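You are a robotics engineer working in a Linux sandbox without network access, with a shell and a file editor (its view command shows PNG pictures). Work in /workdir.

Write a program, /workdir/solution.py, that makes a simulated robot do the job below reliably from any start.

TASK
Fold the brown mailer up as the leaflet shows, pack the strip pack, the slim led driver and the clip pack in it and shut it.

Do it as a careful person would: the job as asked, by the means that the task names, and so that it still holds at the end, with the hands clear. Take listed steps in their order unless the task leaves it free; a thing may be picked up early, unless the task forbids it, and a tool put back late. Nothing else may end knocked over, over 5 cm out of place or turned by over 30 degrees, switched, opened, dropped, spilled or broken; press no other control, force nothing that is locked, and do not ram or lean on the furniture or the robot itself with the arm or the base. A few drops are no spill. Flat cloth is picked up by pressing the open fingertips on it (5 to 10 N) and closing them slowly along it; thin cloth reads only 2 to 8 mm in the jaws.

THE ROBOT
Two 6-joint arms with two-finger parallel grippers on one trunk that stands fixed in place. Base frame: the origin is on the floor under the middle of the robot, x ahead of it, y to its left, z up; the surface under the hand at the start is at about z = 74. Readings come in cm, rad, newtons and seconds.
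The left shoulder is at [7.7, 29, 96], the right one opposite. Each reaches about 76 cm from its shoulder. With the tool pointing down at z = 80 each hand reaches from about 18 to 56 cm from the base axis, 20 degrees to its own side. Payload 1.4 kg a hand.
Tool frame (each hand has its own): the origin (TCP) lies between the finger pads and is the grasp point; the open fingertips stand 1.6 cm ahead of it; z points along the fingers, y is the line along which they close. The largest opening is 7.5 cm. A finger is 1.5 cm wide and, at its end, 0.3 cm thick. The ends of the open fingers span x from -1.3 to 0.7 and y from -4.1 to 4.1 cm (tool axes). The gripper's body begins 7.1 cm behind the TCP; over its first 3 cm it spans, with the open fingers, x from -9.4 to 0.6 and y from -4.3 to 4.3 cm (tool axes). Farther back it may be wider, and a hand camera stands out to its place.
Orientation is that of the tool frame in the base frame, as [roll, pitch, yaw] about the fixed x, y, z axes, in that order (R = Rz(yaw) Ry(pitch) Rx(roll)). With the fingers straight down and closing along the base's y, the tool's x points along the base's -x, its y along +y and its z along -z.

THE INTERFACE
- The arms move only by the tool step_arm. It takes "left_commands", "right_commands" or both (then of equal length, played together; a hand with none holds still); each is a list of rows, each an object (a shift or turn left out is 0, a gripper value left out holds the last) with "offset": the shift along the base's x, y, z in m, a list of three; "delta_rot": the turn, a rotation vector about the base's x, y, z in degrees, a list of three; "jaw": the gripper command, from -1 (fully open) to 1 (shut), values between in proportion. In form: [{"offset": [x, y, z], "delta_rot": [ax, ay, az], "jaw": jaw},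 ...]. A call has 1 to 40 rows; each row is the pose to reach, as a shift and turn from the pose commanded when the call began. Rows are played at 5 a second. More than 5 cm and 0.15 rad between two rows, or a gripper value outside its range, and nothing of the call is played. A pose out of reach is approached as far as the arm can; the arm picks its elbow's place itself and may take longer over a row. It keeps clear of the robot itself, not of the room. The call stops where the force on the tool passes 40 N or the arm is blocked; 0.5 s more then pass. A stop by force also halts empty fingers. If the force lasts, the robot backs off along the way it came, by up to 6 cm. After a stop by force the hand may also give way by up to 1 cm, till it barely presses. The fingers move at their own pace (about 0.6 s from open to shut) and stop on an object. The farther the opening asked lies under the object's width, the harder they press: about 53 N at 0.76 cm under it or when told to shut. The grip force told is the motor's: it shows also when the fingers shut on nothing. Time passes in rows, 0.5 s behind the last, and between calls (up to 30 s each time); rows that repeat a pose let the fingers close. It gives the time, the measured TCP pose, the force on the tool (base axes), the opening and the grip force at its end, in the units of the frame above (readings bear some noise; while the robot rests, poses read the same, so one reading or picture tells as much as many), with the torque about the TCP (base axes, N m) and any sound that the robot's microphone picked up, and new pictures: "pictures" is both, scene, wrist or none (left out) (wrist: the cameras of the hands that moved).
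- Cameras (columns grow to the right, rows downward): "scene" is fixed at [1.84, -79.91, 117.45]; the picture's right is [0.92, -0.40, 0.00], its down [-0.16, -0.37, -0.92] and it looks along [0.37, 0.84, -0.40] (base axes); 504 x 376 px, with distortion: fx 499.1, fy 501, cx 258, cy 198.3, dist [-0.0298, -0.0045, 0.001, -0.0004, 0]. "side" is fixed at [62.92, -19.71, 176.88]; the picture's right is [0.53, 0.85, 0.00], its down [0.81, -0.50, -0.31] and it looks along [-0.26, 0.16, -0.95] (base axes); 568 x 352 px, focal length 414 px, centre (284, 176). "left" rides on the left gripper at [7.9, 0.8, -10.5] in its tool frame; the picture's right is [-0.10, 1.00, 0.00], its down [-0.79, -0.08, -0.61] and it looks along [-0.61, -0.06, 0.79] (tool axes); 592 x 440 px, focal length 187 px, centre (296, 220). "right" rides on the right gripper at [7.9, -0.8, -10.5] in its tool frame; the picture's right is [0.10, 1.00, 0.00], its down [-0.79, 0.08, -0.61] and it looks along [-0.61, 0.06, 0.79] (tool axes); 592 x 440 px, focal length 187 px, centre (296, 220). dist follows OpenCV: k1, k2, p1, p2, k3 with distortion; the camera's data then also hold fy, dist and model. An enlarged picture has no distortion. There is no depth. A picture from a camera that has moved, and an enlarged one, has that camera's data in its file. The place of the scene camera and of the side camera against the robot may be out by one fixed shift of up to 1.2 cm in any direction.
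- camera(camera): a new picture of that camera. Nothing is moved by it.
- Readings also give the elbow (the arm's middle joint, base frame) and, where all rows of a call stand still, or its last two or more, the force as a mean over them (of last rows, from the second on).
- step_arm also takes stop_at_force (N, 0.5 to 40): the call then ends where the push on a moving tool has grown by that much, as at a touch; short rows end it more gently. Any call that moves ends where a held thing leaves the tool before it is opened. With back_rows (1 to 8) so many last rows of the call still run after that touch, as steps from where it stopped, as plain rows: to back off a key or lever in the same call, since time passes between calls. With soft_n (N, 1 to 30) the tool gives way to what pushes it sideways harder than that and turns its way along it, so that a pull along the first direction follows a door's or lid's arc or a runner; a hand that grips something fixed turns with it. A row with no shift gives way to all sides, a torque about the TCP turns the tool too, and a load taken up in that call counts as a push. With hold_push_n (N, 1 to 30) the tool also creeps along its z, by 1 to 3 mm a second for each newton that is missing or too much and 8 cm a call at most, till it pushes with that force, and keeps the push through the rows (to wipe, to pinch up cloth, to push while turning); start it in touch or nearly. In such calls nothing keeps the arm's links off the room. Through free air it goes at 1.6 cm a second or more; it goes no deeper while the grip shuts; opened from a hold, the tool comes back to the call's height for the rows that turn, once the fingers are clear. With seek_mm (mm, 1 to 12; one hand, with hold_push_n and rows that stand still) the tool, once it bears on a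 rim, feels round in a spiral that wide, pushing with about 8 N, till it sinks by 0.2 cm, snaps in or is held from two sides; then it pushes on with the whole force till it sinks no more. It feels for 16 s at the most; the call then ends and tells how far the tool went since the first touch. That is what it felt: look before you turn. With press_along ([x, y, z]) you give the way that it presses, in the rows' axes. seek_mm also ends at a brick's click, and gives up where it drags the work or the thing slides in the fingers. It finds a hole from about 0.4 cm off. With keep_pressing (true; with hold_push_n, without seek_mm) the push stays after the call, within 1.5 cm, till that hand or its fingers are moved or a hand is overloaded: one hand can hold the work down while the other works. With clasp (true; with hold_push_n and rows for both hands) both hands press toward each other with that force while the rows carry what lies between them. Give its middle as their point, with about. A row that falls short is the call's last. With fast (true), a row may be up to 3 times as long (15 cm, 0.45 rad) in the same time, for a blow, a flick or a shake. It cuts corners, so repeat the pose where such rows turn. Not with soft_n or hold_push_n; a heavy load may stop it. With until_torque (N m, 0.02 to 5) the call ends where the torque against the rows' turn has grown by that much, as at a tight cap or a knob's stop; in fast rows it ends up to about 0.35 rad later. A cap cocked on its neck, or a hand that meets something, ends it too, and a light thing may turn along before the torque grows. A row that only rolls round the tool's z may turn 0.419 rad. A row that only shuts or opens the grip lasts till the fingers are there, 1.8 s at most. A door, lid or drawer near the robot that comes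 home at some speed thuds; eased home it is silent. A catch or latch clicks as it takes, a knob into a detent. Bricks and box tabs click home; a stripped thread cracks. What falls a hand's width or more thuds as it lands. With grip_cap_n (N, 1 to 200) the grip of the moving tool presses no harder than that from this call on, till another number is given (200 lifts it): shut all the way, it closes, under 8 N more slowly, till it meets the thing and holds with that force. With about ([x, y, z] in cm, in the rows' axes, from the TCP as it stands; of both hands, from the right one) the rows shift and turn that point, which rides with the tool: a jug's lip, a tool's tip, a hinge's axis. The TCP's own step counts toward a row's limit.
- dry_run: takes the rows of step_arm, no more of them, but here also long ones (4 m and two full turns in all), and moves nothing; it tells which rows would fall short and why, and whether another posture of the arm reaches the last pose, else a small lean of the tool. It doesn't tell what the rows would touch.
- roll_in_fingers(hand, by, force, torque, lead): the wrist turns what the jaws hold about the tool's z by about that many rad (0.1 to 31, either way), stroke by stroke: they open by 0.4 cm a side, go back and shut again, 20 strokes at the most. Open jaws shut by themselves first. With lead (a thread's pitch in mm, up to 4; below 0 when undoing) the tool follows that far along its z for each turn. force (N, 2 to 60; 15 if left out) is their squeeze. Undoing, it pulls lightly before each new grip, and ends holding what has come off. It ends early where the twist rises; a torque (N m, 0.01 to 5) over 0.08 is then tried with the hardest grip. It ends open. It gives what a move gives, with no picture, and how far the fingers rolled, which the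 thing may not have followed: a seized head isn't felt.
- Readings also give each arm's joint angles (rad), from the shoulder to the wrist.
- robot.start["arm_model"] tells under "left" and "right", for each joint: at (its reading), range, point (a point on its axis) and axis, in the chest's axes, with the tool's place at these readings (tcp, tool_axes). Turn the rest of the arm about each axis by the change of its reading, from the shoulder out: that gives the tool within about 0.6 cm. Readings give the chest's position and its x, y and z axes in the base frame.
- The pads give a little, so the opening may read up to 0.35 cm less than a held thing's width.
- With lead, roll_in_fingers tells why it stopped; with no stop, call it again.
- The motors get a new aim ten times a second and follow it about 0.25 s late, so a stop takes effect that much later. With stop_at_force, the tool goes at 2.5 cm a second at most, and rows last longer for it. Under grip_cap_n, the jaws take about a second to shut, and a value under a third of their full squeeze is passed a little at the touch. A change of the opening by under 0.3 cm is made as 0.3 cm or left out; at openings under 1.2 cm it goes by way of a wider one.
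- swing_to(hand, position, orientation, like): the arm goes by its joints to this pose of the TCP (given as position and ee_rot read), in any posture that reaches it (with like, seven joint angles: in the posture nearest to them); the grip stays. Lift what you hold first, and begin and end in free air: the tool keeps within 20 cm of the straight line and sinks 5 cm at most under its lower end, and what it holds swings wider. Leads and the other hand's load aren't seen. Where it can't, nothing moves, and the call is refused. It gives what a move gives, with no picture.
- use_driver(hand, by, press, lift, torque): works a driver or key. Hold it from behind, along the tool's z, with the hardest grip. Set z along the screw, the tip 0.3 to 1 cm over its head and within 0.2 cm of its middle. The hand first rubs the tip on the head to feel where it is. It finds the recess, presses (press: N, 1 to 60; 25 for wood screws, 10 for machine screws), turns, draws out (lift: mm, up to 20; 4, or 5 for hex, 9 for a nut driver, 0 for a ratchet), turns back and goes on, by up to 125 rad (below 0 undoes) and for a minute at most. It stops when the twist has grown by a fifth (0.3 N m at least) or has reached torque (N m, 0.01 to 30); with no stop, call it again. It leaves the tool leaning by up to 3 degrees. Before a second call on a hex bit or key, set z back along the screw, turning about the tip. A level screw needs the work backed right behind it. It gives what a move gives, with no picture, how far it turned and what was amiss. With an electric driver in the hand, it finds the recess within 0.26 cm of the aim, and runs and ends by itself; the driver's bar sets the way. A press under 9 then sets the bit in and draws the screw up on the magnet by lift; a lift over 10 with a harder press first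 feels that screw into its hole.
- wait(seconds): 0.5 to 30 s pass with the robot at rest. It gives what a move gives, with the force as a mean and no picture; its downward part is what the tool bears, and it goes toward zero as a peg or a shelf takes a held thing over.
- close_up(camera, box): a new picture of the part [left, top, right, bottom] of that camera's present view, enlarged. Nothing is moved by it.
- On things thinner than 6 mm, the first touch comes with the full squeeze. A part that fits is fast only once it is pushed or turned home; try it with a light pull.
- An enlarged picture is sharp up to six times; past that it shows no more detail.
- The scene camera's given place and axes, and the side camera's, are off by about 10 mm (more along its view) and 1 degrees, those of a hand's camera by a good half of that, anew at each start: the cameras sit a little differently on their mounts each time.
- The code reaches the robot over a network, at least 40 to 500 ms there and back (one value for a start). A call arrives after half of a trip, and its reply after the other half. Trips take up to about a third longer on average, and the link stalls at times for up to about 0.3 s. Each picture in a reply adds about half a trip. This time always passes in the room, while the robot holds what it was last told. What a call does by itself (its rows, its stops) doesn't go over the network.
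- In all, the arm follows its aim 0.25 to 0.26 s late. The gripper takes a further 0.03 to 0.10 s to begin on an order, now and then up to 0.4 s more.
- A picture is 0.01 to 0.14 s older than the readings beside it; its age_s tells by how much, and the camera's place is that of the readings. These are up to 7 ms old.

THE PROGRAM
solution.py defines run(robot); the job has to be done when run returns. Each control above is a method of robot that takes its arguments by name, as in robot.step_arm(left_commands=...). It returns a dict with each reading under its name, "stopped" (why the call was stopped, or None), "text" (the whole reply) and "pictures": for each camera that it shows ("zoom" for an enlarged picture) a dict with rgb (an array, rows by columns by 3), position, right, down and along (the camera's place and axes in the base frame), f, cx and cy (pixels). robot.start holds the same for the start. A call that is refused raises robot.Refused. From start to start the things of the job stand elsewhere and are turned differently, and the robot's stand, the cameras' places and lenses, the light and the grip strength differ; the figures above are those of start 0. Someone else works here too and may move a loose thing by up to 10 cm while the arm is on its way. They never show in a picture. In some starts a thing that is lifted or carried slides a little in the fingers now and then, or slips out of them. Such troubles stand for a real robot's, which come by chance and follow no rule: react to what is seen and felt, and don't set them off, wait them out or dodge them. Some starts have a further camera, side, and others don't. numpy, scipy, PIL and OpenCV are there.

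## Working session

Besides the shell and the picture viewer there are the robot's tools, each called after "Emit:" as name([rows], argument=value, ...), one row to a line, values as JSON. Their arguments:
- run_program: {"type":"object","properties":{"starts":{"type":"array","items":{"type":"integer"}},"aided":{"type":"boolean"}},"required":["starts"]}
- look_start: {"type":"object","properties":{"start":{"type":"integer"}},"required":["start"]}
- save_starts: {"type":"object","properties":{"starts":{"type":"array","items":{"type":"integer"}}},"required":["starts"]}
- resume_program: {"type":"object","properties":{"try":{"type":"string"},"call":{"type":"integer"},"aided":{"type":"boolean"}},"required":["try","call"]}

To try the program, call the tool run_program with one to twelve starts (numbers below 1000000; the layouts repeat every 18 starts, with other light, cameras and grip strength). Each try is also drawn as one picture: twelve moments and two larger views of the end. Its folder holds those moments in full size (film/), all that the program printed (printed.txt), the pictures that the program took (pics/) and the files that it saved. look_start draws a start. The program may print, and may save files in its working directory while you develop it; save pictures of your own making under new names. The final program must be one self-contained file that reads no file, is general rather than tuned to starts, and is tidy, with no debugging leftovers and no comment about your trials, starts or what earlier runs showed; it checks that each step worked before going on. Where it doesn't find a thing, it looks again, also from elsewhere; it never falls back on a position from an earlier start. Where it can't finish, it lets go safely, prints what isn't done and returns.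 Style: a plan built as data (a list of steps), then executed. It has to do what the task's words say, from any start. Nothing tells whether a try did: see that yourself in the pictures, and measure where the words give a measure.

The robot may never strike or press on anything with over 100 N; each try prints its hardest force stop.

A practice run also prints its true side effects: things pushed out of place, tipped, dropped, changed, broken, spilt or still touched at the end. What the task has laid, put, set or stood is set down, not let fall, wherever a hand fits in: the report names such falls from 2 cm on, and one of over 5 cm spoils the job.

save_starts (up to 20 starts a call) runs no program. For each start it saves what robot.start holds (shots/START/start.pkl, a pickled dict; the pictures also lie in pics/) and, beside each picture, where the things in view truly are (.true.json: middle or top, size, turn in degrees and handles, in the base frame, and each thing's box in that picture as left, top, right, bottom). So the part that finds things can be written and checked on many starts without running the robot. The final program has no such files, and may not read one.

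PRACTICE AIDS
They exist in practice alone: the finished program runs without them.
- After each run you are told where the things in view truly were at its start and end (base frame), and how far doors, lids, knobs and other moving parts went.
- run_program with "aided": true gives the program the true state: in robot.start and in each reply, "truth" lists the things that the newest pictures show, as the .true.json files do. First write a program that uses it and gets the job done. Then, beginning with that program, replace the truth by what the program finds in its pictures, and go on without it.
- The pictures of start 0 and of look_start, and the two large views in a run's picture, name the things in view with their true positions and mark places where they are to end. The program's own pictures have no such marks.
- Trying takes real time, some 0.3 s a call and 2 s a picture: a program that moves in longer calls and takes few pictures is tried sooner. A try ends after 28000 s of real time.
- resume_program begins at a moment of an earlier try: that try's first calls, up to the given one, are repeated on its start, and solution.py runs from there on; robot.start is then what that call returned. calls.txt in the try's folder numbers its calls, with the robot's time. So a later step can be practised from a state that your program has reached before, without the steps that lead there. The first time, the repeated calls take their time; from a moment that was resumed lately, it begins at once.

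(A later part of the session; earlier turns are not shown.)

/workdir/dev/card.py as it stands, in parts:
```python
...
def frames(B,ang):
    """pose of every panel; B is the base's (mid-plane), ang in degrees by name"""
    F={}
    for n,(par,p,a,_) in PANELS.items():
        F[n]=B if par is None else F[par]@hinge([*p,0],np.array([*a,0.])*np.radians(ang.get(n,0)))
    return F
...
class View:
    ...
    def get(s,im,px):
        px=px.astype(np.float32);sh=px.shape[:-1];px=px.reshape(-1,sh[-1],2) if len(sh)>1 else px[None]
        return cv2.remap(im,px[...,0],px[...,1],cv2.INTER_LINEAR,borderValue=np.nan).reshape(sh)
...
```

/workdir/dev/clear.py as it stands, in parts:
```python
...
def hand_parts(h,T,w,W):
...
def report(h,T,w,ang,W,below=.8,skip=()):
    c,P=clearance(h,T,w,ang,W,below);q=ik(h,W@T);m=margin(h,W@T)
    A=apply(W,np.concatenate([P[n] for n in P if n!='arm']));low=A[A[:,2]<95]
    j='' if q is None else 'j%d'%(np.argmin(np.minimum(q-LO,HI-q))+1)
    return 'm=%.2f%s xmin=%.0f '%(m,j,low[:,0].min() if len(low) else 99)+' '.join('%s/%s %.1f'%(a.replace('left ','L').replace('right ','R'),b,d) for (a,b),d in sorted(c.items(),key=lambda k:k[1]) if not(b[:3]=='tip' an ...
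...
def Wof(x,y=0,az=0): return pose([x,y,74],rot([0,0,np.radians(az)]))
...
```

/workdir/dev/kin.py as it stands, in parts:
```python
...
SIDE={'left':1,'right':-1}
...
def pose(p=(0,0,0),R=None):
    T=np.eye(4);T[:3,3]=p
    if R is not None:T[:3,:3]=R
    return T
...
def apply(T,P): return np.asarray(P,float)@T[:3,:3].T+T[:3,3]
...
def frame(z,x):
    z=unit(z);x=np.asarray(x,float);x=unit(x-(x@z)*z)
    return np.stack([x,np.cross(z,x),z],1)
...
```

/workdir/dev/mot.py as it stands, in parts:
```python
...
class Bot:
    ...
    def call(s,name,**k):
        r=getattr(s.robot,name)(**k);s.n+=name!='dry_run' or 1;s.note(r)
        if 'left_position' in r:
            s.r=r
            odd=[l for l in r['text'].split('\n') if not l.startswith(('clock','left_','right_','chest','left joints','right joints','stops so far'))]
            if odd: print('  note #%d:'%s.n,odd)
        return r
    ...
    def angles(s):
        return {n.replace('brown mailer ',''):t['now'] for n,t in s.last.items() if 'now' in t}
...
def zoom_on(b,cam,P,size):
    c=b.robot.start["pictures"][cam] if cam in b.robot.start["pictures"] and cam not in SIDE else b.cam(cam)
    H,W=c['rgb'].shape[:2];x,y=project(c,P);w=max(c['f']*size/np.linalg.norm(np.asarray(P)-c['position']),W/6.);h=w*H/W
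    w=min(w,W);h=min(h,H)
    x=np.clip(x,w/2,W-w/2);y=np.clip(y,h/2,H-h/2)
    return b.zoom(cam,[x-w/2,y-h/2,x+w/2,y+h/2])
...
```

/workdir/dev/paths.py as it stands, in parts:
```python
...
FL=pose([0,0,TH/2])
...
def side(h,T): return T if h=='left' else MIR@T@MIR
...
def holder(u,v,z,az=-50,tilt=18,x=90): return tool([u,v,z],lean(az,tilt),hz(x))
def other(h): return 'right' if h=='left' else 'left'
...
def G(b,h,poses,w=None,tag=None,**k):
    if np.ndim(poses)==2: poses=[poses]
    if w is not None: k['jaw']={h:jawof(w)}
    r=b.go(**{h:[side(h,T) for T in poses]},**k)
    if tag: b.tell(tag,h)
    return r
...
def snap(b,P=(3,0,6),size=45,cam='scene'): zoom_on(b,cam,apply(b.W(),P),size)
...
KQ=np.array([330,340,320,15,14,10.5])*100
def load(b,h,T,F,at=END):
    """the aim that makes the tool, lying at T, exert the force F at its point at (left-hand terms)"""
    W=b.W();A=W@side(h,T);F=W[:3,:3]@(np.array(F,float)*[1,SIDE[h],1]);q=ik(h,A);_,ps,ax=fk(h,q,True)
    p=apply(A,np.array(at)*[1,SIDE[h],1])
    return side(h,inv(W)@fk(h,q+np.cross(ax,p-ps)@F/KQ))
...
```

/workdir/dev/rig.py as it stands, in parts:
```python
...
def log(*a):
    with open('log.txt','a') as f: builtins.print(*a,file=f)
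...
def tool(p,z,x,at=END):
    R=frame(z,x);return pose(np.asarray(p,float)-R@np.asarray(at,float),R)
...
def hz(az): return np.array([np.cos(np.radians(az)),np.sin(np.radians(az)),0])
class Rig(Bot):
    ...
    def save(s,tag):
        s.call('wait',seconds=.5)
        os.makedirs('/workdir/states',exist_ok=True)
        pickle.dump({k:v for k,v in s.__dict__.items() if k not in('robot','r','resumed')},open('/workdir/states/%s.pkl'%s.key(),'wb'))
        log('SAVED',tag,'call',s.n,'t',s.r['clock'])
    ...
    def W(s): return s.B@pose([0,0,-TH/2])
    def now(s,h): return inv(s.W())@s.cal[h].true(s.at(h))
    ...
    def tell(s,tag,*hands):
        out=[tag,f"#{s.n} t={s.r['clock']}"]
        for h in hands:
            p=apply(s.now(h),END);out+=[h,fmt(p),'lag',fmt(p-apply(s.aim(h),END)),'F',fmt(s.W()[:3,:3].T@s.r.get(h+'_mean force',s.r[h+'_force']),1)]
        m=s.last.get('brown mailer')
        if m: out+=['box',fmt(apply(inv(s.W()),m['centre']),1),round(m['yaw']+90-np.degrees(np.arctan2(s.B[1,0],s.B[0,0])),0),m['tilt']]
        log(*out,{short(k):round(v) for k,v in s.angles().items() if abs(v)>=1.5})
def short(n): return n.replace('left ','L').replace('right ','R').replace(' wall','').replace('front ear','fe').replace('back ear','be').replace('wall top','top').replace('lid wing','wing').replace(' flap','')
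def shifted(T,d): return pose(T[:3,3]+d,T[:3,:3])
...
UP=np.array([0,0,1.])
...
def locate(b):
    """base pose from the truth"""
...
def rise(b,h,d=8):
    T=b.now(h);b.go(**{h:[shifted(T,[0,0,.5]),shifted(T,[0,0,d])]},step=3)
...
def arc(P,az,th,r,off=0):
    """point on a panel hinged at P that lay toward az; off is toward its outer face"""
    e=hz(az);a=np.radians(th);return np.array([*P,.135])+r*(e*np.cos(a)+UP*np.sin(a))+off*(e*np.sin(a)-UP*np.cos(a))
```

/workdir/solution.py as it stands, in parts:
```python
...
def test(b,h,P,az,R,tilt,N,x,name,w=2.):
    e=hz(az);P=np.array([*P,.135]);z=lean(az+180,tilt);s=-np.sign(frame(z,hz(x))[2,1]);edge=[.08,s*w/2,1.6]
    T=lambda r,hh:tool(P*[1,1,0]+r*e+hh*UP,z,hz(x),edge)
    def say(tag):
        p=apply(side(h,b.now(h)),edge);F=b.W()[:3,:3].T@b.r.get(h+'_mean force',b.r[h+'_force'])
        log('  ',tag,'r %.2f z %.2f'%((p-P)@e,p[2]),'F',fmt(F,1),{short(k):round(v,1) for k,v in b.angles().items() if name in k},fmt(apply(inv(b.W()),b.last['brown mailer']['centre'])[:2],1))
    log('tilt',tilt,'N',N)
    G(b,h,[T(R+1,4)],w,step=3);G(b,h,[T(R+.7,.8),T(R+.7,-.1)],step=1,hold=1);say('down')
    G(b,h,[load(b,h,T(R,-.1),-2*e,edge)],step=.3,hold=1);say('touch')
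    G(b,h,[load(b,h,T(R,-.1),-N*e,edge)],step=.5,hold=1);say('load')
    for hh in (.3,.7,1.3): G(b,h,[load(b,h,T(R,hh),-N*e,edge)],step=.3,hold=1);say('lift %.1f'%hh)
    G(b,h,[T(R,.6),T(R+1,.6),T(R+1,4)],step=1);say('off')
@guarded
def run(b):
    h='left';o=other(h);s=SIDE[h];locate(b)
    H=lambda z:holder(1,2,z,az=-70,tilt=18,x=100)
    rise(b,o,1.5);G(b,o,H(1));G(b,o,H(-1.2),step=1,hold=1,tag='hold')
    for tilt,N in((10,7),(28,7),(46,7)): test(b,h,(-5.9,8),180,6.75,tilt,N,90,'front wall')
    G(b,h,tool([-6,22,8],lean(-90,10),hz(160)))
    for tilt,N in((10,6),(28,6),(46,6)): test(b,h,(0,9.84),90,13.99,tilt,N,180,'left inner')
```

Emit:
resume_program(try="030_start2", call=52, aided=true)

```text
start 2: the program ran to its end; ended at 144 s after 11 calls; force stops 0; side effects: mailer is still touched; mailer front is still touched; picture: runs/033_start2/film.png
truly, at the start (base frame, cm): brown mailer middle [36.3, 6.1, 74.1], turned -97.0 degrees; strip pack middle [26.1, -25.4, 74.8], turned -113.0 degrees; brown mailer inside top [36.7, 6.0, 74.3], turned -97.0 degrees; slim led driver middle [41.6, 39.9, 74.9], turned -89.0 degrees; clip pack middle [58.9, 34.8, 74.8], turned 174.0 degrees; brown mailer right front ear middle [25.9, -4.9, 74.1], turned to -0.0 degrees (shut 90.0, open 0.0); blue plug middle [26.3, 65.8, 74.7], turned -90.0 degrees; brown mailer right outer wall middle [34.8, -7.0, 74.1], turned to -0.0 degrees (shut 90.0, open 0.0); brown mailer right wall top middle [34.4, -10.7, 74.1], turned to 0.0 degrees (shut 90.0, open 0.0); brown mailer right inner wall middle [33.9, -14.3, 74.1], turned to 0.0 degrees (shut 90.0, open 0.0); brown mailer front wall middle [27.2, 7.1, 74.1], turned to 0.0 degrees (shut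 90.0, open 0.0); blue test lead middle [40.7, 65.7, 74.3]; brown mailer right back ear middle [44.0, -7.0, 74.1], turned to 0.0 degrees (shut 90.0, open 0.0); brown mailer back wall middle [45.5, 5.0, 74.1], turned to -0.0 degrees (shut 90.0, open 0.0); brown mailer left front ear middle [28.7, 19.2, 74.1], turned to -0.0 degrees (shut 90.0, open 0.0); brown mailer right lid wing middle [53.3, -7.2, 74.1], turned to 0.0 degrees (shut 90.0, open 0.0)
truly, at the end (base frame, cm): brown mailer middle [47.0, 0.2, 74.1], turned -93.0 degrees; strip pack middle [25.9, -26.6, 74.8], turned -119.0 degrees; brown mailer inside top [47.4, 0.2, 74.3], turned -93.0 degrees; clip pack middle [58.9, 34.8, 74.8], turned 174.0 degrees; brown mailer left front ear middle [38.4, 12.8, 74.2], turned to 0.2 degrees (shut 90.0, open 0.0); brown mailer back wall middle [53.7, -0.1, 77.4], turned to 75.0 degrees (shut 90.0, open 0.0); brown mailer front wall middle [37.8, 0.7, 74.2], turned to 0.0 degrees (shut 90.0, open 0.0); brown mailer right outer wall middle [46.4, -13.0, 74.2], turned to 0.1 degrees (shut 90.0, open 0.0); brown mailer right back ear middle [53.3, -12.2, 77.2], turned to -2.9 degrees (shut 90.0, open 0.0); brown mailer left outer wall middle [47.6, 13.4, 74.2], turned to 0.0 degrees (shut 90.0, open 0.0); brown mailer lid middle [56.1, -0.2, 86.2], turned to -0.2 degrees (shut 90.0, open 0.0); brown mailer right front ear middle [37.3, -11.5, 74.2], turned to 0.7 degrees (shut 90.0, open 0.0); brown mailer right wall top middle [46.2, -16.6, 74.2], turned to -0.0 degrees (shut 90.0, open 0.0); brown mailer left wall top middle [47.8, 17.1, 74.2], turned to -0.0 degrees (shut 90.0, open 0.0); brown mailer right lid wing middle [55.6, -11.4, 86.2], turned to 0.0 degrees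 (shut 90.0, open 0.0); brown mailer left back ear middle [54.3, 12.0, 77.2], turned to -0.9 degrees (shut 90.0, open 0.0)
truly, parts that move: brown mailer right front ear turns from 90 (shut) to 0 (open) degrees: -0 at the start, -0 to 0.7 on the way, 0.7 at the end; brown mailer right outer wall turns from 90 (shut) to 0 (open) degrees: -0 at the start, -0 to 0.2 on the way, 0.1 at the end; brown mailer right wall top turns from 90 (shut) to 0 (open) degrees: 0 at the start, 0 to 0 on the way, -0 at the end; brown mailer right inner wall turns from 90 (shut) to 0 (open) degrees: 0 at the start, 0 to 0 on the way, -0 at the end; brown mailer front wall turns from 90 (shut) to 0 (open) degrees: 0 at the start, 0 to 1.1 on the way, 0 at the end; brown mailer right back ear turns from 90 (shut) to 0 (open) degrees: 0 at the start, -2.9 to 0 on the way, -2.9 at the end; brown mailer back wall turns from 90 (shut) to 0 (open) degrees: -0 at the start, -0 to 77.1 on the way, 75 at the end; brown mailer left front ear turns from 90 (shut) to 0 (open) degrees: -0 at the start, -0 to 0.2 on the way, 0.2 at the end
```

```bash
cd /workdir && ./L
```

```text
/workdir/runs/033_start2/
state off by [0.0, 0.03, 0.01, -0.01, -0.03, 0.01, 0.03]
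resumed /workdir/states/129.5_40.11_18.76_89.83_48.35_-4.58_76.23.pkl
box at [46.6, 0.11] -1.1
hold #55 t=133.3 right [1.02, -2.11, -0.07] lag [0.02, -0.11, 1.13] F [-5.7, -2.9, 19.0] box [0.0, -0.0, 0.1] 0.0 0 {'back': 77, 'Rbe': -3}
tilt 10 N 7
   down r 7.55 z -0.02 F [-0.7, -1.0, 3.9] {'front': 1.0} [0.0, -0.0]
   touch r 6.47 z 0.03 F [-1.6, -0.9, 0.5] {'front': 0.3} [0.0, -0.0]
   load r 5.90 z 0.15 F [-5.2, 2.6, 0.6] {'front': 0.0} [0.3, 0.1]
   lift 0.3 r 5.86 z 0.19 F [-5.0, 0.7, 0.3] {'front': 0.0} [0.3, 0.1]
  note #61: ['left hand out of reach, approached as far as the arm can: row 2 (row 2: the arm would meet the other arm; short by 0.4 cm and 0.0 rad)']
  stopped: None
ABORT
at #61 t=143.7 left [-10.72, 7.87, 0.4] lag [0.0, 0.0, 0.0] F [-4.8, 0.2, 0.2] right [1.24, -1.94, -0.06] lag [0.24, 0.06, 1.14] F [-2.5, -1.8, 19.3] box [0.4, 0.1, 0.1] -2.0 0 {'back': 75, 'Rbe': -3}
```

```bash
cd /workdir && python3 - <<'E'
s=open('solution.py').read()
s=s.replace("    for tilt,N in((10,7),(28,7),(46,7)): test(b,h,(-5.9,8),180,6.75,tilt,N,90,'front wall')\n","")
s=s.replace("    G(b,h,[T(R,.6),T(R+1,.6)","    zoom_on(b,h,apply(b.W(),P+R*e),5);G(b,h,[T(R,.6),T(R+1,.6)")
s=s.replace("'left inner')","'left')").replace("if name in k}","if name in k and 'ear' not in k and 'wing' not in k}")
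s=s.replace("    for tilt,N in((10,6)","    b.save('strip test')\n    for tilt,N in((10,6)")
s=s.replace("    G(b,h,tool([-6,22,8]","    G(b,h,tool([-6,22,8]")
s+="    for tilt,N in((28,7),(46,7),(55,7)): test(b,h,(-5.9,8),180,6.75,tilt,N,90,'front wall')\n"
open('solution.py','w').write(s)
E
```

```text
(no output)
```

Emit:
resume_program(try="030_start2", call=52, aided=true)

```text
start 2: the program ran to its end; ended at 213 s after 59 calls; force stops 0; side effects: mailer is still touched; picture: runs/034_start2/film.png
truly, at the start (base frame, cm): brown mailer middle [36.3, 6.1, 74.1], turned -97.0 degrees; strip pack middle [26.1, -25.4, 74.8], turned -113.0 degrees; brown mailer inside top [36.7, 6.0, 74.3], turned -97.0 degrees; slim led driver middle [41.6, 39.9, 74.9], turned -89.0 degrees; clip pack middle [58.9, 34.8, 74.8], turned 174.0 degrees; brown mailer right front ear middle [25.9, -4.9, 74.1], turned to -0.0 degrees (shut 90.0, open 0.0); blue plug middle [26.3, 65.8, 74.7], turned -90.0 degrees; brown mailer right outer wall middle [34.8, -7.0, 74.1], turned to -0.0 degrees (shut 90.0, open 0.0); brown mailer right wall top middle [34.4, -10.7, 74.1], turned to 0.0 degrees (shut 90.0, open 0.0); brown mailer right inner wall middle [33.9, -14.3, 74.1], turned to 0.0 degrees (shut 90.0, open 0.0); brown mailer front wall middle [27.2, 7.1, 74.1], turned to 0.0 degrees (shut 90.0, open 0.0); blue test lead middle [40.7, 65.7, 74.3]; brown mailer right back ear middle [44.0, -7.0, 74.1], turned to 0.0 degrees (shut 90.0, open 0.0); brown mailer back wall middle [45.5, 5.0, 74.1], turned to -0.0 degrees (shut 90.0, open 0.0); brown mailer left front ear middle [28.7, 19.2, 74.1], turned to -0.0 degrees (shut 90.0, open 0.0); brown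 mailer right lid wing middle [53.3, -7.2, 74.1], turned to 0.0 degrees (shut 90.0, open 0.0)
truly, at the end (base frame, cm): brown mailer middle [47.0, 0.3, 74.1], turned -92.0 degrees; strip pack middle [25.9, -26.6, 74.8], turned -119.0 degrees; brown mailer inside top [47.4, 0.2, 74.3], turned -92.0 degrees; clip pack middle [58.9, 34.8, 74.8], turned 174.0 degrees; brown mailer back wall middle [53.7, 0.0, 77.4], turned to 75.8 degrees (shut 90.0, open 0.0); brown mailer left front ear middle [38.3, 12.7, 74.2], turned to 0.2 degrees (shut 90.0, open 0.0); brown mailer front wall middle [37.8, 0.6, 74.2], turned to 0.5 degrees (shut 90.0, open 0.0); brown mailer right outer wall middle [46.5, -12.9, 74.2], turned to 0.1 degrees (shut 90.0, open 0.0); brown mailer right back ear middle [53.3, -12.1, 77.2], turned to -3.0 degrees (shut 90.0, open 0.0); brown mailer lid middle [55.9, -0.1, 86.2], turned to -0.2 degrees (shut 90.0, open 0.0); brown mailer right front ear middle [37.4, -11.5, 74.2], turned to 0.6 degrees (shut 90.0, open 0.0); brown mailer right wall top middle [46.3, -16.6, 74.2], turned to -0.0 degrees (shut 90.0, open 0.0); brown mailer right lid wing middle [55.5, -11.3, 86.2], turned to 0.0 degrees (shut 90.0, open 0.0); brown mailer left outer wall middle [47.5, 13.5, 74.2], turned to 0.0 degrees (shut 90.0, open 0.0); brown mailer left back ear middle [54.2, 12.1, 77.3], turned to -0.9 degrees (shut 90.0, open 0.0); brown mailer right inner wall middle [46.2, -20.2, 74.2], turned to -0.0 degrees (shut 90.0, open 0.0)
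truly, parts that move: brown mailer right front ear turns from 90 (shut) to 0 (open) degrees: -0 at the start, -0 to 0.7 on the way, 0.6 at the end; brown mailer right outer wall turns from 90 (shut) to 0 (open) degrees: -0 at the start, -0 to 0.2 on the way, 0.1 at the end; brown mailer right wall top turns from 90 (shut) to 0 (open) degrees: 0 at the start, 0 to 0 on the way, -0 at the end; brown mailer right inner wall turns from 90 (shut) to 0 (open) degrees: 0 at the start, 0 to 0 on the way, -0 at the end; brown mailer front wall turns from 90 (shut) to 0 (open) degrees: 0 at the start, 0 to 1.1 on the way, 0.5 at the end; brown mailer right back ear turns from 90 (shut) to 0 (open) degrees: 0 at the start, -3 to 0 on the way, -3 at the end; brown mailer back wall turns from 90 (shut) to 0 (open) degrees: -0 at the start, -0 to 77.1 on the way, 75.8 at the end; brown mailer left front ear turns from 90 (shut) to 0 (open) degrees: -0 at the start, -0 to 0.2 on the way, 0.2 at the end
```

```bash
cd /workdir && ./L; ./P zoom 3 .7
```

```text
/workdir/runs/034_start2/
state off by [0.0, 0.03, 0.01, -0.01, -0.03, 0.01, 0.03]
resumed /workdir/states/129.5_40.11_18.76_89.83_48.35_-4.58_76.23.pkl
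box at [46.6, 0.11] -1.1
hold #55 t=133.3 right [0.99, -2.11, -0.08] lag [-0.01, -0.11, 1.12] F [-6.1, -3.1, 18.9] box [0.0, -0.0, 0.1] 0.0 0 {'back': 77, 'Rbe': -3}
SAVED strip test call 57 t 136.7
tilt 10 N 6
   down r 14.76 z 0.12 F [0.4, -0.6, 1.1] {'Linner': -0.0, 'Ltop': -0.0, 'Louter': 0.0} [0.0, -0.0]
   touch r 13.76 z 0.05 F [-4.1, 1.0, 1.2] {'Linner': -0.0, 'Ltop': -0.0, 'Louter': 0.0} [0.0, -0.0]
   load r 13.60 z 0.06 F [2.6, 3.1, 2.9] {'Linner': -0.0, 'Ltop': -0.0, 'Louter': 0.0} [0.0, -0.0]
   lift 0.3 r 13.59 z 0.17 F [2.6, 3.8, -1.9] {'Linner': -0.0, 'Ltop': -0.0, 'Louter': 0.1} [0.0, -0.0]
   lift 0.7 r 13.60 z 0.52 F [0.9, 3.3, -2.2] {'Linner': -0.0, 'Ltop': 0.1, 'Louter': 1.6} [0.0, -0.0]
   lift 1.3 r 13.56 z 1.12 F [0.1, 3.2, -1.8] {'Linner': 1.8, 'Ltop': 2.1, 'Louter': 2.2} [0.1, -0.0]
   off r 14.93 z 3.81 F [3.7, -1.1, -1.7] {'Linner': 1.2, 'Ltop': 1.1, 'Louter': 0.4} [0.1, -0.0]
tilt 28 N 6
   down r 14.83 z 0.10 F [2.7, 1.1, 5.9] {'Linner': 1.2, 'Ltop': 1.1, 'Louter': 0.4} [0.1, -0.0]
   touch r 13.71 z 0.13 F [0.9, 1.2, 2.1] {'Linner': 1.1, 'Ltop': 1.0, 'Louter': 0.2} [0.1, -0.0]
   load r 13.53 z 0.18 F [0.1, 5.3, 2.1] {'Linner': 1.1, 'Ltop': 1.0, 'Louter': 0.1} [0.1, -0.0]
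   lift 0.3 r 13.55 z 0.36 F [4.0, 5.4, -1.5] {'Linner': 1.1, 'Ltop': 1.0, 'Louter': 0.6} [0.1, -0.0]
   lift 0.7 r 13.55 z 0.70 F [0.5, 4.3, -1.4] {'Linner': 1.1, 'Ltop': 1.0, 'Louter': 1.9} [0.1, -0.0]
   lift 1.3 r 13.52 z 1.28 F [0.6, 3.1, -1.8] {'Linner': 3.1, 'Ltop': 3.5, 'Louter': 2.2} [0.1, -0.0]
   off r 14.88 z 3.82 F [0.4, 0.4, -1.3] {'Linner': 1.2, 'Ltop': 1.1, 'Louter': 0.5} [0.1, -0.0]
tilt 46 N 6
   down r 14.79 z 0.23 F [-5.0, 0.9, 4.8] {'Linner': 1.2, 'Ltop': 1.1, 'Louter': 0.5} [0.1, -0.0]
   touch r 13.85 z 0.27 F [3.3, 4.9, 3.3] {'Linner': 1.2, 'Ltop': 1.1, 'Louter': 0.5} [0.1, -0.0]
   load r 13.18 z 0.50 F [0.2, 0.9, -0.3] {'Linner': 1.5, 'Ltop': 1.8, 'Louter': 2.2} [0.1, -0.0]
   lift 0.3 r 13.16 z 0.67 F [-0.1, 0.5, -1.9] {'Linner': 2.0, 'Ltop': 2.3, 'Louter': 2.2} [0.1, -0.0]
   lift 0.7 r 13.13 z 0.99 F [0.9, 0.7, -2.1] {'Linner': 3.2, 'Ltop': 3.6, 'Louter': 2.2} [0.1, -0.0]
   lift 1.3 r 13.08 z 1.58 F [4.3, 1.8, -2.2] {'Linner': 5.5, 'Ltop': 6.2, 'Louter': 2.2} [0.1, -0.0]
   off r 14.88 z 3.84 F [3.5, 0.3, -1.7] {'Linner': 1.2, 'Ltop': 1.2, 'Louter': 0.5} [0.1, -0.0]
tilt 28 N 7
   down r 7.60 z 0.06 F [-3.1, 1.1, 6.6] {'front': 1.0} [0.1, 0.1]
   touch r 7.29 z 0.05 F [-11.0, -2.6, 12.6] {'front': 1.0} [0.1, 0.1]
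   load r 5.96 z 0.34 F [-3.5, -1.4, 1.9] {'front': 0.8} [0.3, 0.1]
   lift 0.3 r 5.20 z 1.06 F [0.7, -0.7, -2.2] {'front': 0.5} [0.4, 0.1]
   lift 0.7 r 4.93 z 1.50 F [-0.2, 0.6, -2.5] {'front': 0.5} [0.4, 0.1]
   lift 1.3 r 4.90 z 2.17 F [-0.5, -0.5, -2.9] {'front': 0.5} [0.4, 0.1]
   off r 7.72 z 3.91 F [0.2, -1.2, -2.0] {'front': 0.5} [0.4, 0.1]
tilt 46 N 7
   down r 7.48 z 0.14 F [-7.9, 0.5, 10.9] {'front': 0.5} [0.4, 0.2]
   touch r 6.46 z 0.25 F [-0.3, -0.8, 0.7] {'front': 0.5} [0.4, 0.2]
   load r 5.82 z 0.76 F [-0.7, 0.3, -0.4] {'front': 0.5} [0.4, 0.2]
   lift 0.3 r 5.72 z 1.09 F [-0.4, 1.0, -2.3] {'front': 0.5} [0.4, 0.2]
   lift 0.7 r 5.65 z 1.60 F [1.1, -2.3, -3.8] {'front': 0.5} [0.4, 0.2]
   lift 1.3 r 5.69 z 2.17 F [0.2, -2.2, -3.0] {'front': 0.5} [0.4, 0.2]
   off r 7.74 z 3.87 F [1.5, -1.7, -2.0] {'front': 0.5} [0.4, 0.2]
tilt 55 N 7
  note #109: ["left hand out of reach, approached as far as the arm can: row 3 (row 3: the arm would meet the robot's body; short by 0.8 cm and 0.0 rad)"]
  stopped: None
ABORT
at #109 t=212.4 left [-12.96, 8.0, 3.19] lag [0.0, 0.0, 0.0] F [-1.0, 0.3, 1.7] right [1.24, -1.92, -0.05] lag [0.24, 0.08, 1.15] F [-2.7, -1.4, 18.6] box [0.4, 0.2, 0.1] -1.0 0 {'back': 76, 'Rbe': -3}
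['094_zoom.png', '106_zoom.png', '117_zoom.png', '129_zoom.png', '140_zoom.png', '145_zoom.png']
```

```bash
cd /workdir
cat >> dev/paths.py <<'E'
def pad(az,tilt,lat=0,flip=1):
    """tool axes for a finger pad that faces azimuth az, tilted up by tilt; lat: lean along the pad, toward tool x"""
    t,l=np.radians([tilt,lat]);e=hz(az);n=e*np.cos(t)+UP*np.sin(t);z=e*np.sin(t)-UP*np.cos(t);x=flip*np.cross(UP,e)
    return frame(z*np.cos(l)-x*np.sin(l),x),n
def at_pad(p,az,tilt,w,lat=0,flip=1):
    R,n=pad(az,tilt,lat,flip);edge=np.array([.08+.4*np.sign(lat),-np.sign(R[:,1]@n)*w/2,1.6])
    return pose(np.asarray(p,float)-R@edge,R),edge
def catch(b,h,P,az,R,lat=0,flip=1,w=2.,N=6,tilt=10):
    """puts the pad against the cut edge of a flat panel; returns the table's height as the hand finds it"""
    e=hz(az);P=np.array([*P,0.]);T=lambda r,z:at_pad(P+r*e+z*UP,az+180,tilt,w,lat,flip)[0];edge=at_pad(P,az+180,tilt,w,lat,flip)[1]
    G(b,h,[T(R+1,4)],w,step=4);G(b,h,[T(R+.7,.8),T(R+.7,-.3)],step=1,hold=1)
    z=apply(side(h,b.now(h)),edge)[2];Fz=b.r.get(h+'_mean force',b.r[h+'_force'])[2];log('table',round(z,2),Fz)
    G(b,h,[T(R+.7,z-.05),T(R-.5,z-.05),load(b,h,T(R-.3,z-.05),-N*e,edge)],step=.4,hold=1,tag='caught')
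    return z
E
cat > solution.py <<'E'
import sys;sys.path.insert(0,'/workdir/dev')
from paths import *
@guarded
def run(b):
    h='left';o=other(h);s=SIDE[h];locate(b)
    H=lambda z:holder(2.4,3,z,az=-62,tilt=21,x=103)
    rise(b,o,1.5);G(b,o,H(1));G(b,o,[H(-.8),shifted(H(-1.5),[-1.5,0,0])],step=1,hold=1,tag='hold')
    P=(-5.9,5.5);lat=20
    z=catch(b,h,P,180,6.75,lat)
    def L(th,r,tilt,N):
        a=np.radians(th);d=np.array([-np.cos(a),0,np.sin(a)]);n=np.array([np.sin(a),0,np.cos(a)])
        T,edge=at_pad(np.array([*P,z])+r*d,0,tilt,2,lat)
        return load(b,h,T,-N*d+min(.07*th,3+.035*th)*n,edge)
    for way in([(5,6.45,10,6),(10,6.45,12,6)],[(20,6.45,18,6),(30,6.45,24,5.5)],[(40,6.45,30,5),(50,6.3,36,5)],[(60,5.8,40,4),(70,5.5,42,3)],[(85,5.5,44,2),(100,5.5,45,1)],[(115,5.5,44,0),(130,5.5,42,0)],[(145,5.5,38,0)],[(155,5.5,36,0)],[(165,5.5,36,0)]):
        G(b,h,[L(*a) for a in way],2,'push %d'%way[-1][0],step=.6,hold=1)
    snap(b,(-3,0,4))
    b.call('wait',seconds=8);b.tell('waited',h,o)
    G(b,h,[at_pad(arc(P,180,th,5.5,.3),0,t,2,lat)[0] for th,t in [(145,38),(120,42),(100,45),(80,45),(60,45)]],2,'back',step=1.5)
    b.tell('waited',h,o);b.cam('scene');b.tell('')
    b.save('front done')
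E
echo
```

```text
(no output)
```

Emit:
resume_program(try="030_start2", call=52, aided=true)

```text
start 2: the program ran to its end; ended at 171 s after 21 calls; force stops 0; side effects: mailer is still touched; picture: runs/035_start2/film.png
truly, at the start (base frame, cm): brown mailer middle [36.3, 6.1, 74.1], turned -97.0 degrees; strip pack middle [26.1, -25.4, 74.8], turned -113.0 degrees; brown mailer inside top [36.7, 6.0, 74.3], turned -97.0 degrees; slim led driver middle [41.6, 39.9, 74.9], turned -89.0 degrees; clip pack middle [58.9, 34.8, 74.8], turned 174.0 degrees; brown mailer right front ear middle [25.9, -4.9, 74.1], turned to -0.0 degrees (shut 90.0, open 0.0); blue plug middle [26.3, 65.8, 74.7], turned -90.0 degrees; brown mailer right outer wall middle [34.8, -7.0, 74.1], turned to -0.0 degrees (shut 90.0, open 0.0); brown mailer right wall top middle [34.4, -10.7, 74.1], turned to 0.0 degrees (shut 90.0, open 0.0); brown mailer right inner wall middle [33.9, -14.3, 74.1], turned to 0.0 degrees (shut 90.0, open 0.0); brown mailer front wall middle [27.2, 7.1, 74.1], turned to 0.0 degrees (shut 90.0, open 0.0); blue test lead middle [40.7, 65.7, 74.3]; brown mailer right back ear middle [44.0, -7.0, 74.1], turned to 0.0 degrees (shut 90.0, open 0.0); brown mailer back wall middle [45.5, 5.0, 74.1], turned to -0.0 degrees (shut 90.0, open 0.0); brown mailer left front ear middle [28.7, 19.2, 74.1], turned to -0.0 degrees (shut 90.0, open 0.0); brown mailer right lid wing middle [53.3, -7.2, 74.1], turned to 0.0 degrees (shut 90.0, open 0.0)
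truly, at the end (base frame, cm): brown mailer middle [47.1, 0.4, 74.1], turned -93.0 degrees; strip pack middle [25.9, -26.6, 74.8], turned -119.0 degrees; brown mailer inside top [47.5, 0.3, 74.3], turned -93.0 degrees; clip pack middle [58.9, 34.8, 74.8], turned 174.0 degrees; brown mailer back wall middle [53.8, 0.0, 77.4], turned to 75.5 degrees (shut 90.0, open 0.0); brown mailer front wall middle [37.9, 0.9, 74.2], turned to 1.1 degrees (shut 90.0, open 0.0); brown mailer left front ear middle [38.7, 13.0, 74.2], turned to 0.2 degrees (shut 90.0, open 0.0); brown mailer right back ear middle [53.2, -12.1, 77.2], turned to -3.0 degrees (shut 90.0, open 0.0); brown mailer right outer wall middle [46.3, -12.8, 74.2], turned to 0.0 degrees (shut 90.0, open 0.0); brown mailer lid middle [56.1, -0.2, 86.2], turned to -0.2 degrees (shut 90.0, open 0.0); brown mailer right wall top middle [46.1, -16.5, 74.2], turned to -0.0 degrees (shut 90.0, open 0.0); brown mailer right front ear middle [37.3, -11.2, 74.2], turned to 0.7 degrees (shut 90.0, open 0.0); brown mailer left outer wall middle [47.8, 13.5, 74.2], turned to 0.1 degrees (shut 90.0, open 0.0); brown mailer right lid wing middle [55.5, -11.3, 86.2], turned to 0.0 degrees (shut 90.0, open 0.0); brown mailer left back ear middle [54.5, 12.1, 77.3], turned to -1.0 degrees (shut 90.0, open 0.0); brown mailer left wall top middle [48.0, 17.2, 74.2], turned to -0.0 degrees (shut 90.0, open 0.0)
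truly, parts that move: brown mailer right front ear turns from 90 (shut) to 0 (open) degrees: -0 at the start, -0 to 0.7 on the way, 0.7 at the end; brown mailer right outer wall turns from 90 (shut) to 0 (open) degrees: -0 at the start, -0 to 0.2 on the way, 0 at the end; brown mailer right wall top turns from 90 (shut) to 0 (open) degrees: 0 at the start, 0 to 0 on the way, -0 at the end; brown mailer right inner wall turns from 90 (shut) to 0 (open) degrees: 0 at the start, 0 to 0 on the way, -0 at the end; brown mailer front wall turns from 90 (shut) to 0 (open) degrees: 0 at the start, 0 to 1.1 on the way, 1.1 at the end; brown mailer right back ear turns from 90 (shut) to 0 (open) degrees: 0 at the start, -3 to 0 on the way, -3 at the end; brown mailer back wall turns from 90 (shut) to 0 (open) degrees: -0 at the start, -0 to 77.1 on the way, 75.5 at the end; brown mailer left front ear turns from 90 (shut) to 0 (open) degrees: -0 at the start, -0 to 0.2 on the way, 0.2 at the end
```

```bash
cd /workdir && ./L; ./P 'zoom|scene' 2 1
```

```text
/workdir/runs/035_start2/
state off by [0.0, 0.03, 0.01, -0.01, -0.03, 0.01, 0.03]
resumed /workdir/states/129.5_40.11_18.76_89.83_48.35_-4.58_76.23.pkl
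box at [46.6, 0.11] -1.1
hold #55 t=133.3 right [2.23, -2.93, -0.08] lag [1.33, 0.07, 1.42] F [-1.0, -2.0, 20.8] box [0.0, -0.0, 0.1] 0.0 0 {'back': 77, 'Rbe': -3}
table -0.06 13.0
caught #58 t=141.0 left [-10.8, 5.09, 0.45] lag [-2.0, 0.57, -0.68] F [-3.7, 0.3, 1.8] box [0.4, 0.2, 0.1] -2.0 0 {'back': 76, 'Rbe': -3}
push 10 #59 t=142.5 left [-8.97, 4.69, 2.23] lag [-0.17, 0.13, -0.15] F [3.0, -1.7, -0.4] box [0.4, 0.2, 0.1] -2.0 0 {'back': 76, 'Rbe': -3}
push 30 #60 t=144.4 left [-8.92, 4.86, 4.63] lag [-0.15, 0.07, -0.16] F [1.5, -1.8, -1.6] box [0.4, 0.2, 0.1] -2.0 0 {'back': 76, 'Rbe': -3}
push 50 #61 t=146.2 left [-8.07, 5.01, 6.33] lag [-0.11, -0.02, -0.14] F [2.6, -2.1, 1.1] box [0.4, 0.2, 0.1] -2.0 0 {'back': 76, 'Rbe': -3}
push 70 #62 t=147.9 left [-6.16, 5.04, 6.84] lag [-0.09, -0.04, -0.06] F [-1.5, -0.1, 0.1] box [0.5, 0.2, 0.1] -2.0 0 {'back': 76, 'Rbe': -3}
push 100 #63 t=150.2 left [-3.47, 5.29, 7.12] lag [-0.05, 0.1, 0.07] F [-1.8, 0.9, 1.0] box [0.5, 0.2, 0.1] -2.0 0 {'back': 76, 'Rbe': -3}
push 130 #64 t=152.4 left [-1.21, 5.41, 5.28] lag [0.14, -0.05, 0.24] F [-2.8, 1.5, 0.7] box [0.5, 0.2, 0.1] -2.0 0 {'back': 76, 'Rbe': -3}
push 145 #65 t=153.9 left [-0.81, 5.65, 3.42] lag [0.08, -0.0, 0.09] F [-0.8, 1.1, 2.1] box [0.5, 0.2, 0.1] -2.0 0 {'back': 76, 'Rbe': -3}
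push 155 #66 t=155.4 left [-0.82, 5.74, 2.23] lag [0.07, -0.06, 0.18] F [-1.1, 0.7, -1.0] box [0.5, 0.2, 0.1] -2.0 0 {'back': 76, 'Rbe': -3}
push 165 #67 t=157.0 left [-1.02, 5.93, 1.0] lag [0.17, -0.04, 0.35] F [-4.0, 2.5, 6.0] box [0.5, 0.3, 0.1] -2.0 0 {'back': 76, 'Rbe': -3}
waited #70 t=166.4 left [-1.0, 5.93, 0.99] lag [0.2, -0.04, 0.34] F [-4.6, 2.3, 7.2] right [2.54, -2.79, -0.08] lag [1.64, 0.21, 1.42] F [-1.8, -3.5, 19.1] box [0.5, 0.3, 0.1] -2.0 0 {'back': 76, 'Rbe': -3}
back #71 t=169.3 left [-8.37, 5.16, 5.47] lag [-0.07, 0.03, -0.08] F [2.0, -0.4, -0.5] box [0.5, 0.3, 0.1] -2.0 0 {'back': 76, 'Rbe': -3}
waited #71 t=169.3 left [-8.37, 5.16, 5.47] lag [-0.07, 0.03, -0.08] F [2.0, -0.4, -0.5] right [2.53, -2.79, -0.08] lag [1.63, 0.21, 1.42] F [-1.9, -3.6, 20.4] box [0.5, 0.3, 0.1] -2.0 0 {'back': 76, 'Rbe': -3}
 #72 t=169.3 box [0.5, 0.3, 0.1] -2.0 0 {'back': 76, 'Rbe': -3}
SAVED front done call 73 t 170.9
['097_scene.png', '098_zoom.png', '102_scene.png']
```

```bash
cd /workdir && cat > solution.py <<'E'
import sys;sys.path.insert(0,'/workdir/dev')
from paths import *
def test(b,h,P,az,R,tilt,lat,N,name,w=4.):
    locate(b);e=hz(az);P=np.array([*P,0.]);T=lambda r,z:at_pad(P+r*e+z*UP,az+180,tilt,w,lat)[0];edge=at_pad(P,az+180,tilt,w,lat)[1]
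    def say(tag):
        p=apply(side(h,b.now(h)),edge);F=b.W()[:3,:3].T@b.r.get(h+'_mean force',b.r[h+'_force'])
        log('  ',tag,'r %.2f z %.2f'%((p-P)@e,p[2]),'F',fmt(F,1),'tilt %.1f'%np.degrees(np.arcsin(b.now(h)[0,2])),{short(k):round(v,1) for k,v in b.angles().items() if name in k and 'ear' not in k and 'wing' not in k},fmt(apply(inv(b.W()),b.last['brown mailer']['centre'])[:2],1))
        return p
    log('tilt',tilt,'N',N)
    G(b,h,[T(R+1,4)],w,step=3);G(b,h,[T(R+.7,.8),T(R+.7,-.15)],step=1,hold=1);z=say('down')[2]
    G(b,h,[T(R+.7,z),load(b,h,T(R-.3,z),-2*e,edge)],step=.3,hold=1);say('touch')
    G(b,h,[load(b,h,T(R-.3,z),-N*e,edge)],step=.5,hold=1);say('load')
    zoom_on(b,h,apply(b.W(),P+R*e),4)
    for hh in (.2,.4,.7,1.1): G(b,h,[load(b,h,T(R-.3,z+hh),-N*e,edge)],step=.3,hold=1);say('lift %.1f'%hh)
    G(b,h,[T(R,1),T(R+1,1),T(R+1,4)],step=1);say('off')
@guarded
def run(b):
    h='left';o=other(h);s=SIDE[h];locate(b)
    H=lambda z:holder(2.4,1,z,az=-62,tilt=21,x=103)
    rise(b,o,1.5);G(b,o,H(1));G(b,o,[H(-.8),shifted(H(-2),[-2.5,0,0])],step=1,hold=1,tag='hold')
    b.save('held')
    for tilt,lat,N in((14,20,6),(14,20,10)): test(b,h,(-5.9,5.5),180,6.75,tilt,lat,N,'front wall')
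E
echo
```

```text
(no output)
```

Emit:
resume_program(try="030_start2", call=52, aided=true)

```text
start 2: the program ran to its end; ended at 150 s after 16 calls; force stops 0; side effects: mailer is still touched; picture: runs/036_start2/film.png
truly, at the start (base frame, cm): brown mailer middle [36.3, 6.1, 74.1], turned -97.0 degrees; strip pack middle [26.1, -25.4, 74.8], turned -113.0 degrees; brown mailer inside top [36.7, 6.0, 74.3], turned -97.0 degrees; slim led driver middle [41.6, 39.9, 74.9], turned -89.0 degrees; clip pack middle [58.9, 34.8, 74.8], turned 174.0 degrees; brown mailer right front ear middle [25.9, -4.9, 74.1], turned to -0.0 degrees (shut 90.0, open 0.0); blue plug middle [26.3, 65.8, 74.7], turned -90.0 degrees; brown mailer right outer wall middle [34.8, -7.0, 74.1], turned to -0.0 degrees (shut 90.0, open 0.0); brown mailer right wall top middle [34.4, -10.7, 74.1], turned to 0.0 degrees (shut 90.0, open 0.0); brown mailer right inner wall middle [33.9, -14.3, 74.1], turned to 0.0 degrees (shut 90.0, open 0.0); brown mailer front wall middle [27.2, 7.1, 74.1], turned to 0.0 degrees (shut 90.0, open 0.0); blue test lead middle [40.7, 65.7, 74.3]; brown mailer right back ear middle [44.0, -7.0, 74.1], turned to 0.0 degrees (shut 90.0, open 0.0); brown mailer back wall middle [45.5, 5.0, 74.1], turned to -0.0 degrees (shut 90.0, open 0.0); brown mailer left front ear middle [28.7, 19.2, 74.1], turned to -0.0 degrees (shut 90.0, open 0.0); brown mailer right lid wing middle [53.3, -7.2, 74.1], turned to 0.0 degrees (shut 90.0, open 0.0)
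truly, at the end (base frame, cm): brown mailer middle [46.7, 0.2, 74.1], turned -91.0 degrees; strip pack middle [25.9, -26.6, 74.8], turned -119.0 degrees; brown mailer inside top [47.1, 0.2, 74.3], turned -91.0 degrees; clip pack middle [58.9, 34.8, 74.8], turned 174.0 degrees; brown mailer back wall middle [53.4, 0.0, 77.4], turned to 77.1 degrees (shut 90.0, open 0.0); brown mailer front wall middle [37.5, 0.4, 74.2], turned to 1.0 degrees (shut 90.0, open 0.0); brown mailer left front ear middle [37.9, 12.5, 74.2], turned to 0.2 degrees (shut 90.0, open 0.0); brown mailer right back ear middle [53.2, -12.1, 77.3], turned to -2.9 degrees (shut 90.0, open 0.0); brown mailer right outer wall middle [46.4, -13.0, 74.2], turned to 0.2 degrees (shut 90.0, open 0.0); brown mailer lid middle [55.4, 0.0, 86.3], turned to -0.2 degrees (shut 90.0, open 0.0); brown mailer left outer wall middle [47.0, 13.4, 74.2], turned to 0.0 degrees (shut 90.0, open 0.0); brown mailer left back ear middle [53.7, 12.2, 77.3], turned to -0.8 degrees (shut 90.0, open 0.0); brown mailer right front ear middle [37.3, -11.7, 74.2], turned to 0.7 degrees (shut 90.0, open 0.0); brown mailer left wall top middle [47.1, 17.1, 74.2], turned to -0.0 degrees (shut 90.0, open 0.0); brown mailer right wall top middle [46.3, -16.7, 74.2], turned to -0.0 degrees (shut 90.0, open 0.0); brown mailer right lid wing middle [55.2, -11.2, 86.3], turned to 0.0 degrees (shut 90.0, open 0.0)
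truly, parts that move: brown mailer right front ear turns from 90 (shut) to 0 (open) degrees: -0 at the start, -0 to 0.7 on the way, 0.7 at the end; brown mailer right outer wall turns from 90 (shut) to 0 (open) degrees: -0 at the start, -0 to 0.2 on the way, 0.2 at the end; brown mailer right wall top turns from 90 (shut) to 0 (open) degrees: 0 at the start, 0 to 0 on the way, -0 at the end; brown mailer right inner wall turns from 90 (shut) to 0 (open) degrees: 0 at the start, 0 to 0 on the way, -0 at the end; brown mailer front wall turns from 90 (shut) to 0 (open) degrees: 0 at the start, 0 to 1.8 on the way, 1 at the end; brown mailer right back ear turns from 90 (shut) to 0 (open) degrees: 0 at the start, -2.9 to 0 on the way, -2.9 at the end; brown mailer back wall turns from 90 (shut) to 0 (open) degrees: -0 at the start, -0 to 77.1 on the way, 77.1 at the end; brown mailer left front ear turns from 90 (shut) to 0 (open) degrees: -0 at the start, -0 to 0.2 on the way, 0.2 at the end
```

```bash
cd /workdir && ./L; ./P 'zoom' 2 1
```

```text
/workdir/runs/036_start2/
state off by [0.0, 0.03, 0.01, -0.01, -0.03, 0.01, 0.03]
resumed /workdir/states/129.5_40.11_18.76_89.83_48.35_-4.58_76.23.pkl
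box at [46.6, 0.11] -1.1
hold #55 t=133.9 right [2.0, -0.71, -0.15] lag [2.1, 0.29, 1.85] F [-3.6, -4.8, 23.4] box [0.0, -0.0, 0.1] 0.0 0 {'back': 77, 'Rbe': -3}
SAVED held call 56 t 135.1
box at [46.62, 0.12] -0.9
tilt 14 N 6
   down r 7.56 z 0.01 F [-2.5, 1.9, 7.8] tilt 13.0 {'front': 1.1} [-0.0, -0.0]
   touch r 6.41 z 0.10 F [0.6, -2.4, 1.3] tilt 13.2 {'front': 0.0} [-0.0, -0.0]
   load r 6.20 z 0.14 F [-6.9, 1.2, 0.1] tilt 13.5 {'front': 0.0} [0.1, 0.1]
   lift 0.2 r 6.20 z 0.19 F [-4.7, 0.8, -0.8] tilt 13.5 {'front': 0.2} [0.1, 0.1]
   lift 0.4 r 6.16 z 0.34 F [-4.3, 0.5, -3.2] tilt 13.5 {'front': 1.3} [0.1, 0.1]
   lift 0.7 r 6.14 z 0.50 F [-4.0, 0.9, -2.4] tilt 13.5 {'front': 1.8} [0.1, 0.1]
  note #66: ['left hand out of reach, approached as far as the arm can: row 2 (row 2: the arm would meet the other arm; short by 0.4 cm and 0.0 rad)']
  stopped: None
ABORT
at #66 t=148.8 left [-10.12, 5.05, 1.15] lag [0.0, 0.0, 0.0] F [-5.4, 0.4, -3.4] right [2.05, -0.66, -0.16] lag [2.18, 0.35, 1.84] F [-2.3, -4.3, 23.4] box [0.1, 0.1, 0.1] -0.0 0 {'back': 77, 'front': 2, 'Rbe': -3}
['090_zoom.png', '096_zoom.png']
```

View /workdir/tmp/a.png

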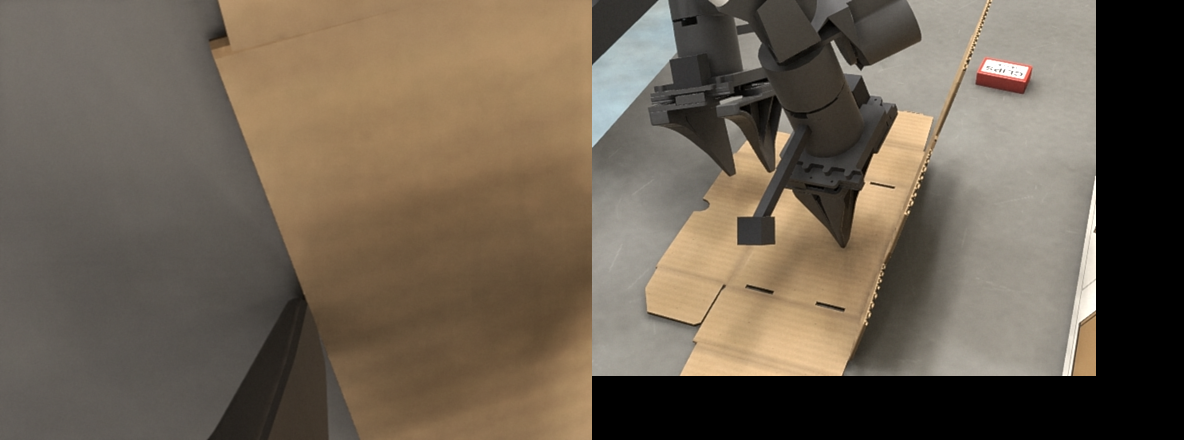

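```bash
cd /workdir
cat >> dev/paths.py <<'E'
def fear(th,ep): return frames(FL,{'front':th,'left front ear':ep})['left front ear']
def pinchF(th,ep,g=42,r=4.2,d=2.2,back=0,off=0):
    g=np.radians(g);return fear(th,ep)@tool([-5.9-r,9.49+d,off],[np.sin(g),-np.cos(g),0],[-np.cos(g),-np.sin(g),0],[0,0,0])@pose([0,0,-back])
E
cat > tmp/c1.py <<'E'
import sys;sys.path.insert(0,'/workdir/dev')
from paths import *
from clear import *
from scipy.spatial import cKDTree
W=Wof(45)
def g(P,Q): return sorted((round(float(cKDTree(P[a]).query(Q[c])[0].min()),1),a,c) for a in P for c in Q)[:1]
H=side('right',holder(1.5,2,0.2,az=-60,tilt=21,x=103));P=hand_parts('right',H,0,W)
T=at_pad([-9.6,15.05,0],-90,14,4,0,-1)[0];print(fmt(T[:3,0]),report('left',T,4,{},W,.6),g(P,hand_parts('left',T,4,W)))
for th,ep,w,off in [(0,45,3,1.5),(0,45,0,0),(20,40,0,0),(45,25,0,0),(70,10,0,0),(90,0,0,0),(105,-10,0,0),(120,-15,0,0)]:
    T=pinchF(th,ep,off=off);print(th,ep,fmt(T[:3,2]),report('left',T,w,{'front':th,'left front ear':ep,'back':80},W,1.2,('left front ear',)),g(P,hand_parts('left',T,w,W)))
E
python3 tmp/c1.py
```

```text
[-1.0, -0.0, -0.0] m=1.07j4 xmin=26 table/tip+ -0.1 [(5.4, 'fin+', 'fin-')]
0 45 [0.67, -0.53, -0.53] m=0.23j4 xmin=16 Lfront ear/fin+ -0.1 table/tip+ 0.4 table/fin+ 0.8 [(8.8, 'rail', 'fin-')]
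0 45 [0.67, -0.53, -0.53] m=0.16j4 xmin=16 Lfront ear/fin+ -0.1 Lfront ear/fin- -0.1 table/tip+ 0.4 table/tip- 0.6 table/fin+ 0.8 table/fin- 1.0 [(11.1, 'rail', 'fin-')]
20 40 [0.47, -0.57, -0.68] m=0.46j3 xmin=21 Lfront ear/fin+ -0.1 Lfront ear/fin- -0.1 front/tip+ 0.4 front/tip- 0.4 front/fin+ 1.1 front/fin- 1.1 [(10.3, 'rail', 'rail')]
45 25 [0.25, -0.67, -0.7] m=0.68j3 xmin=25 Lfront ear/fin+ -0.1 Lfront ear/fin- -0.1 front/tip+ 0.4 front/tip- 0.4 front/fin+ 1.0 front/fin- 1.0 [(9.7, 'rail', 'rail')]
70 10 [0.11, -0.73, -0.67] m=0.60j6 xmin=31 Lfront ear/fin+ -0.1 Lfront ear/fin- -0.1 front/tip+ 0.4 front/tip- 0.4 table/fin+ 0.7 table/rail 0.8 front/fin+ 1.0 front/fin- 1.0 [(9.2, 'rail', 'fin-')]
90 0 [0.0, -0.74, -0.67] m=0.35j6 xmin=34 Lfront ear/fin+ -0.1 Lfront ear/fin- -0.1 front/tip+ 0.4 front/tip- 0.4 table/fin+ 0.9 table/fin- 0.9 front/fin+ 1.0 front/fin- 1.0 [(8.7, 'rail', 'fin-')]
105 -10 [-0.05, -0.73, -0.68] m=0.09j6 xmin=33 Lfront ear/fin+ -0.1 Lfront ear/fin- -0.1 front/tip+ 0.4 front/tip- 0.4 table/fin- 0.8 front/fin+ 1.0 front/fin- 1.0 table/rail 1.1 [(8.6, 'rail', 'fin+')]
120 -15 [-0.17, -0.72, -0.68] m=-0.04j6 xmin=33 Lfront ear/fin+ -0.1 Lfront ear/fin- -0.1 front/tip+ 0.4 front/tip- 0.4 table/rail 1.0 front/fin+ 1.0 front/fin- 1.0 table/fin- 1.2 [(8.4, 'rail', 'fin+')]
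```

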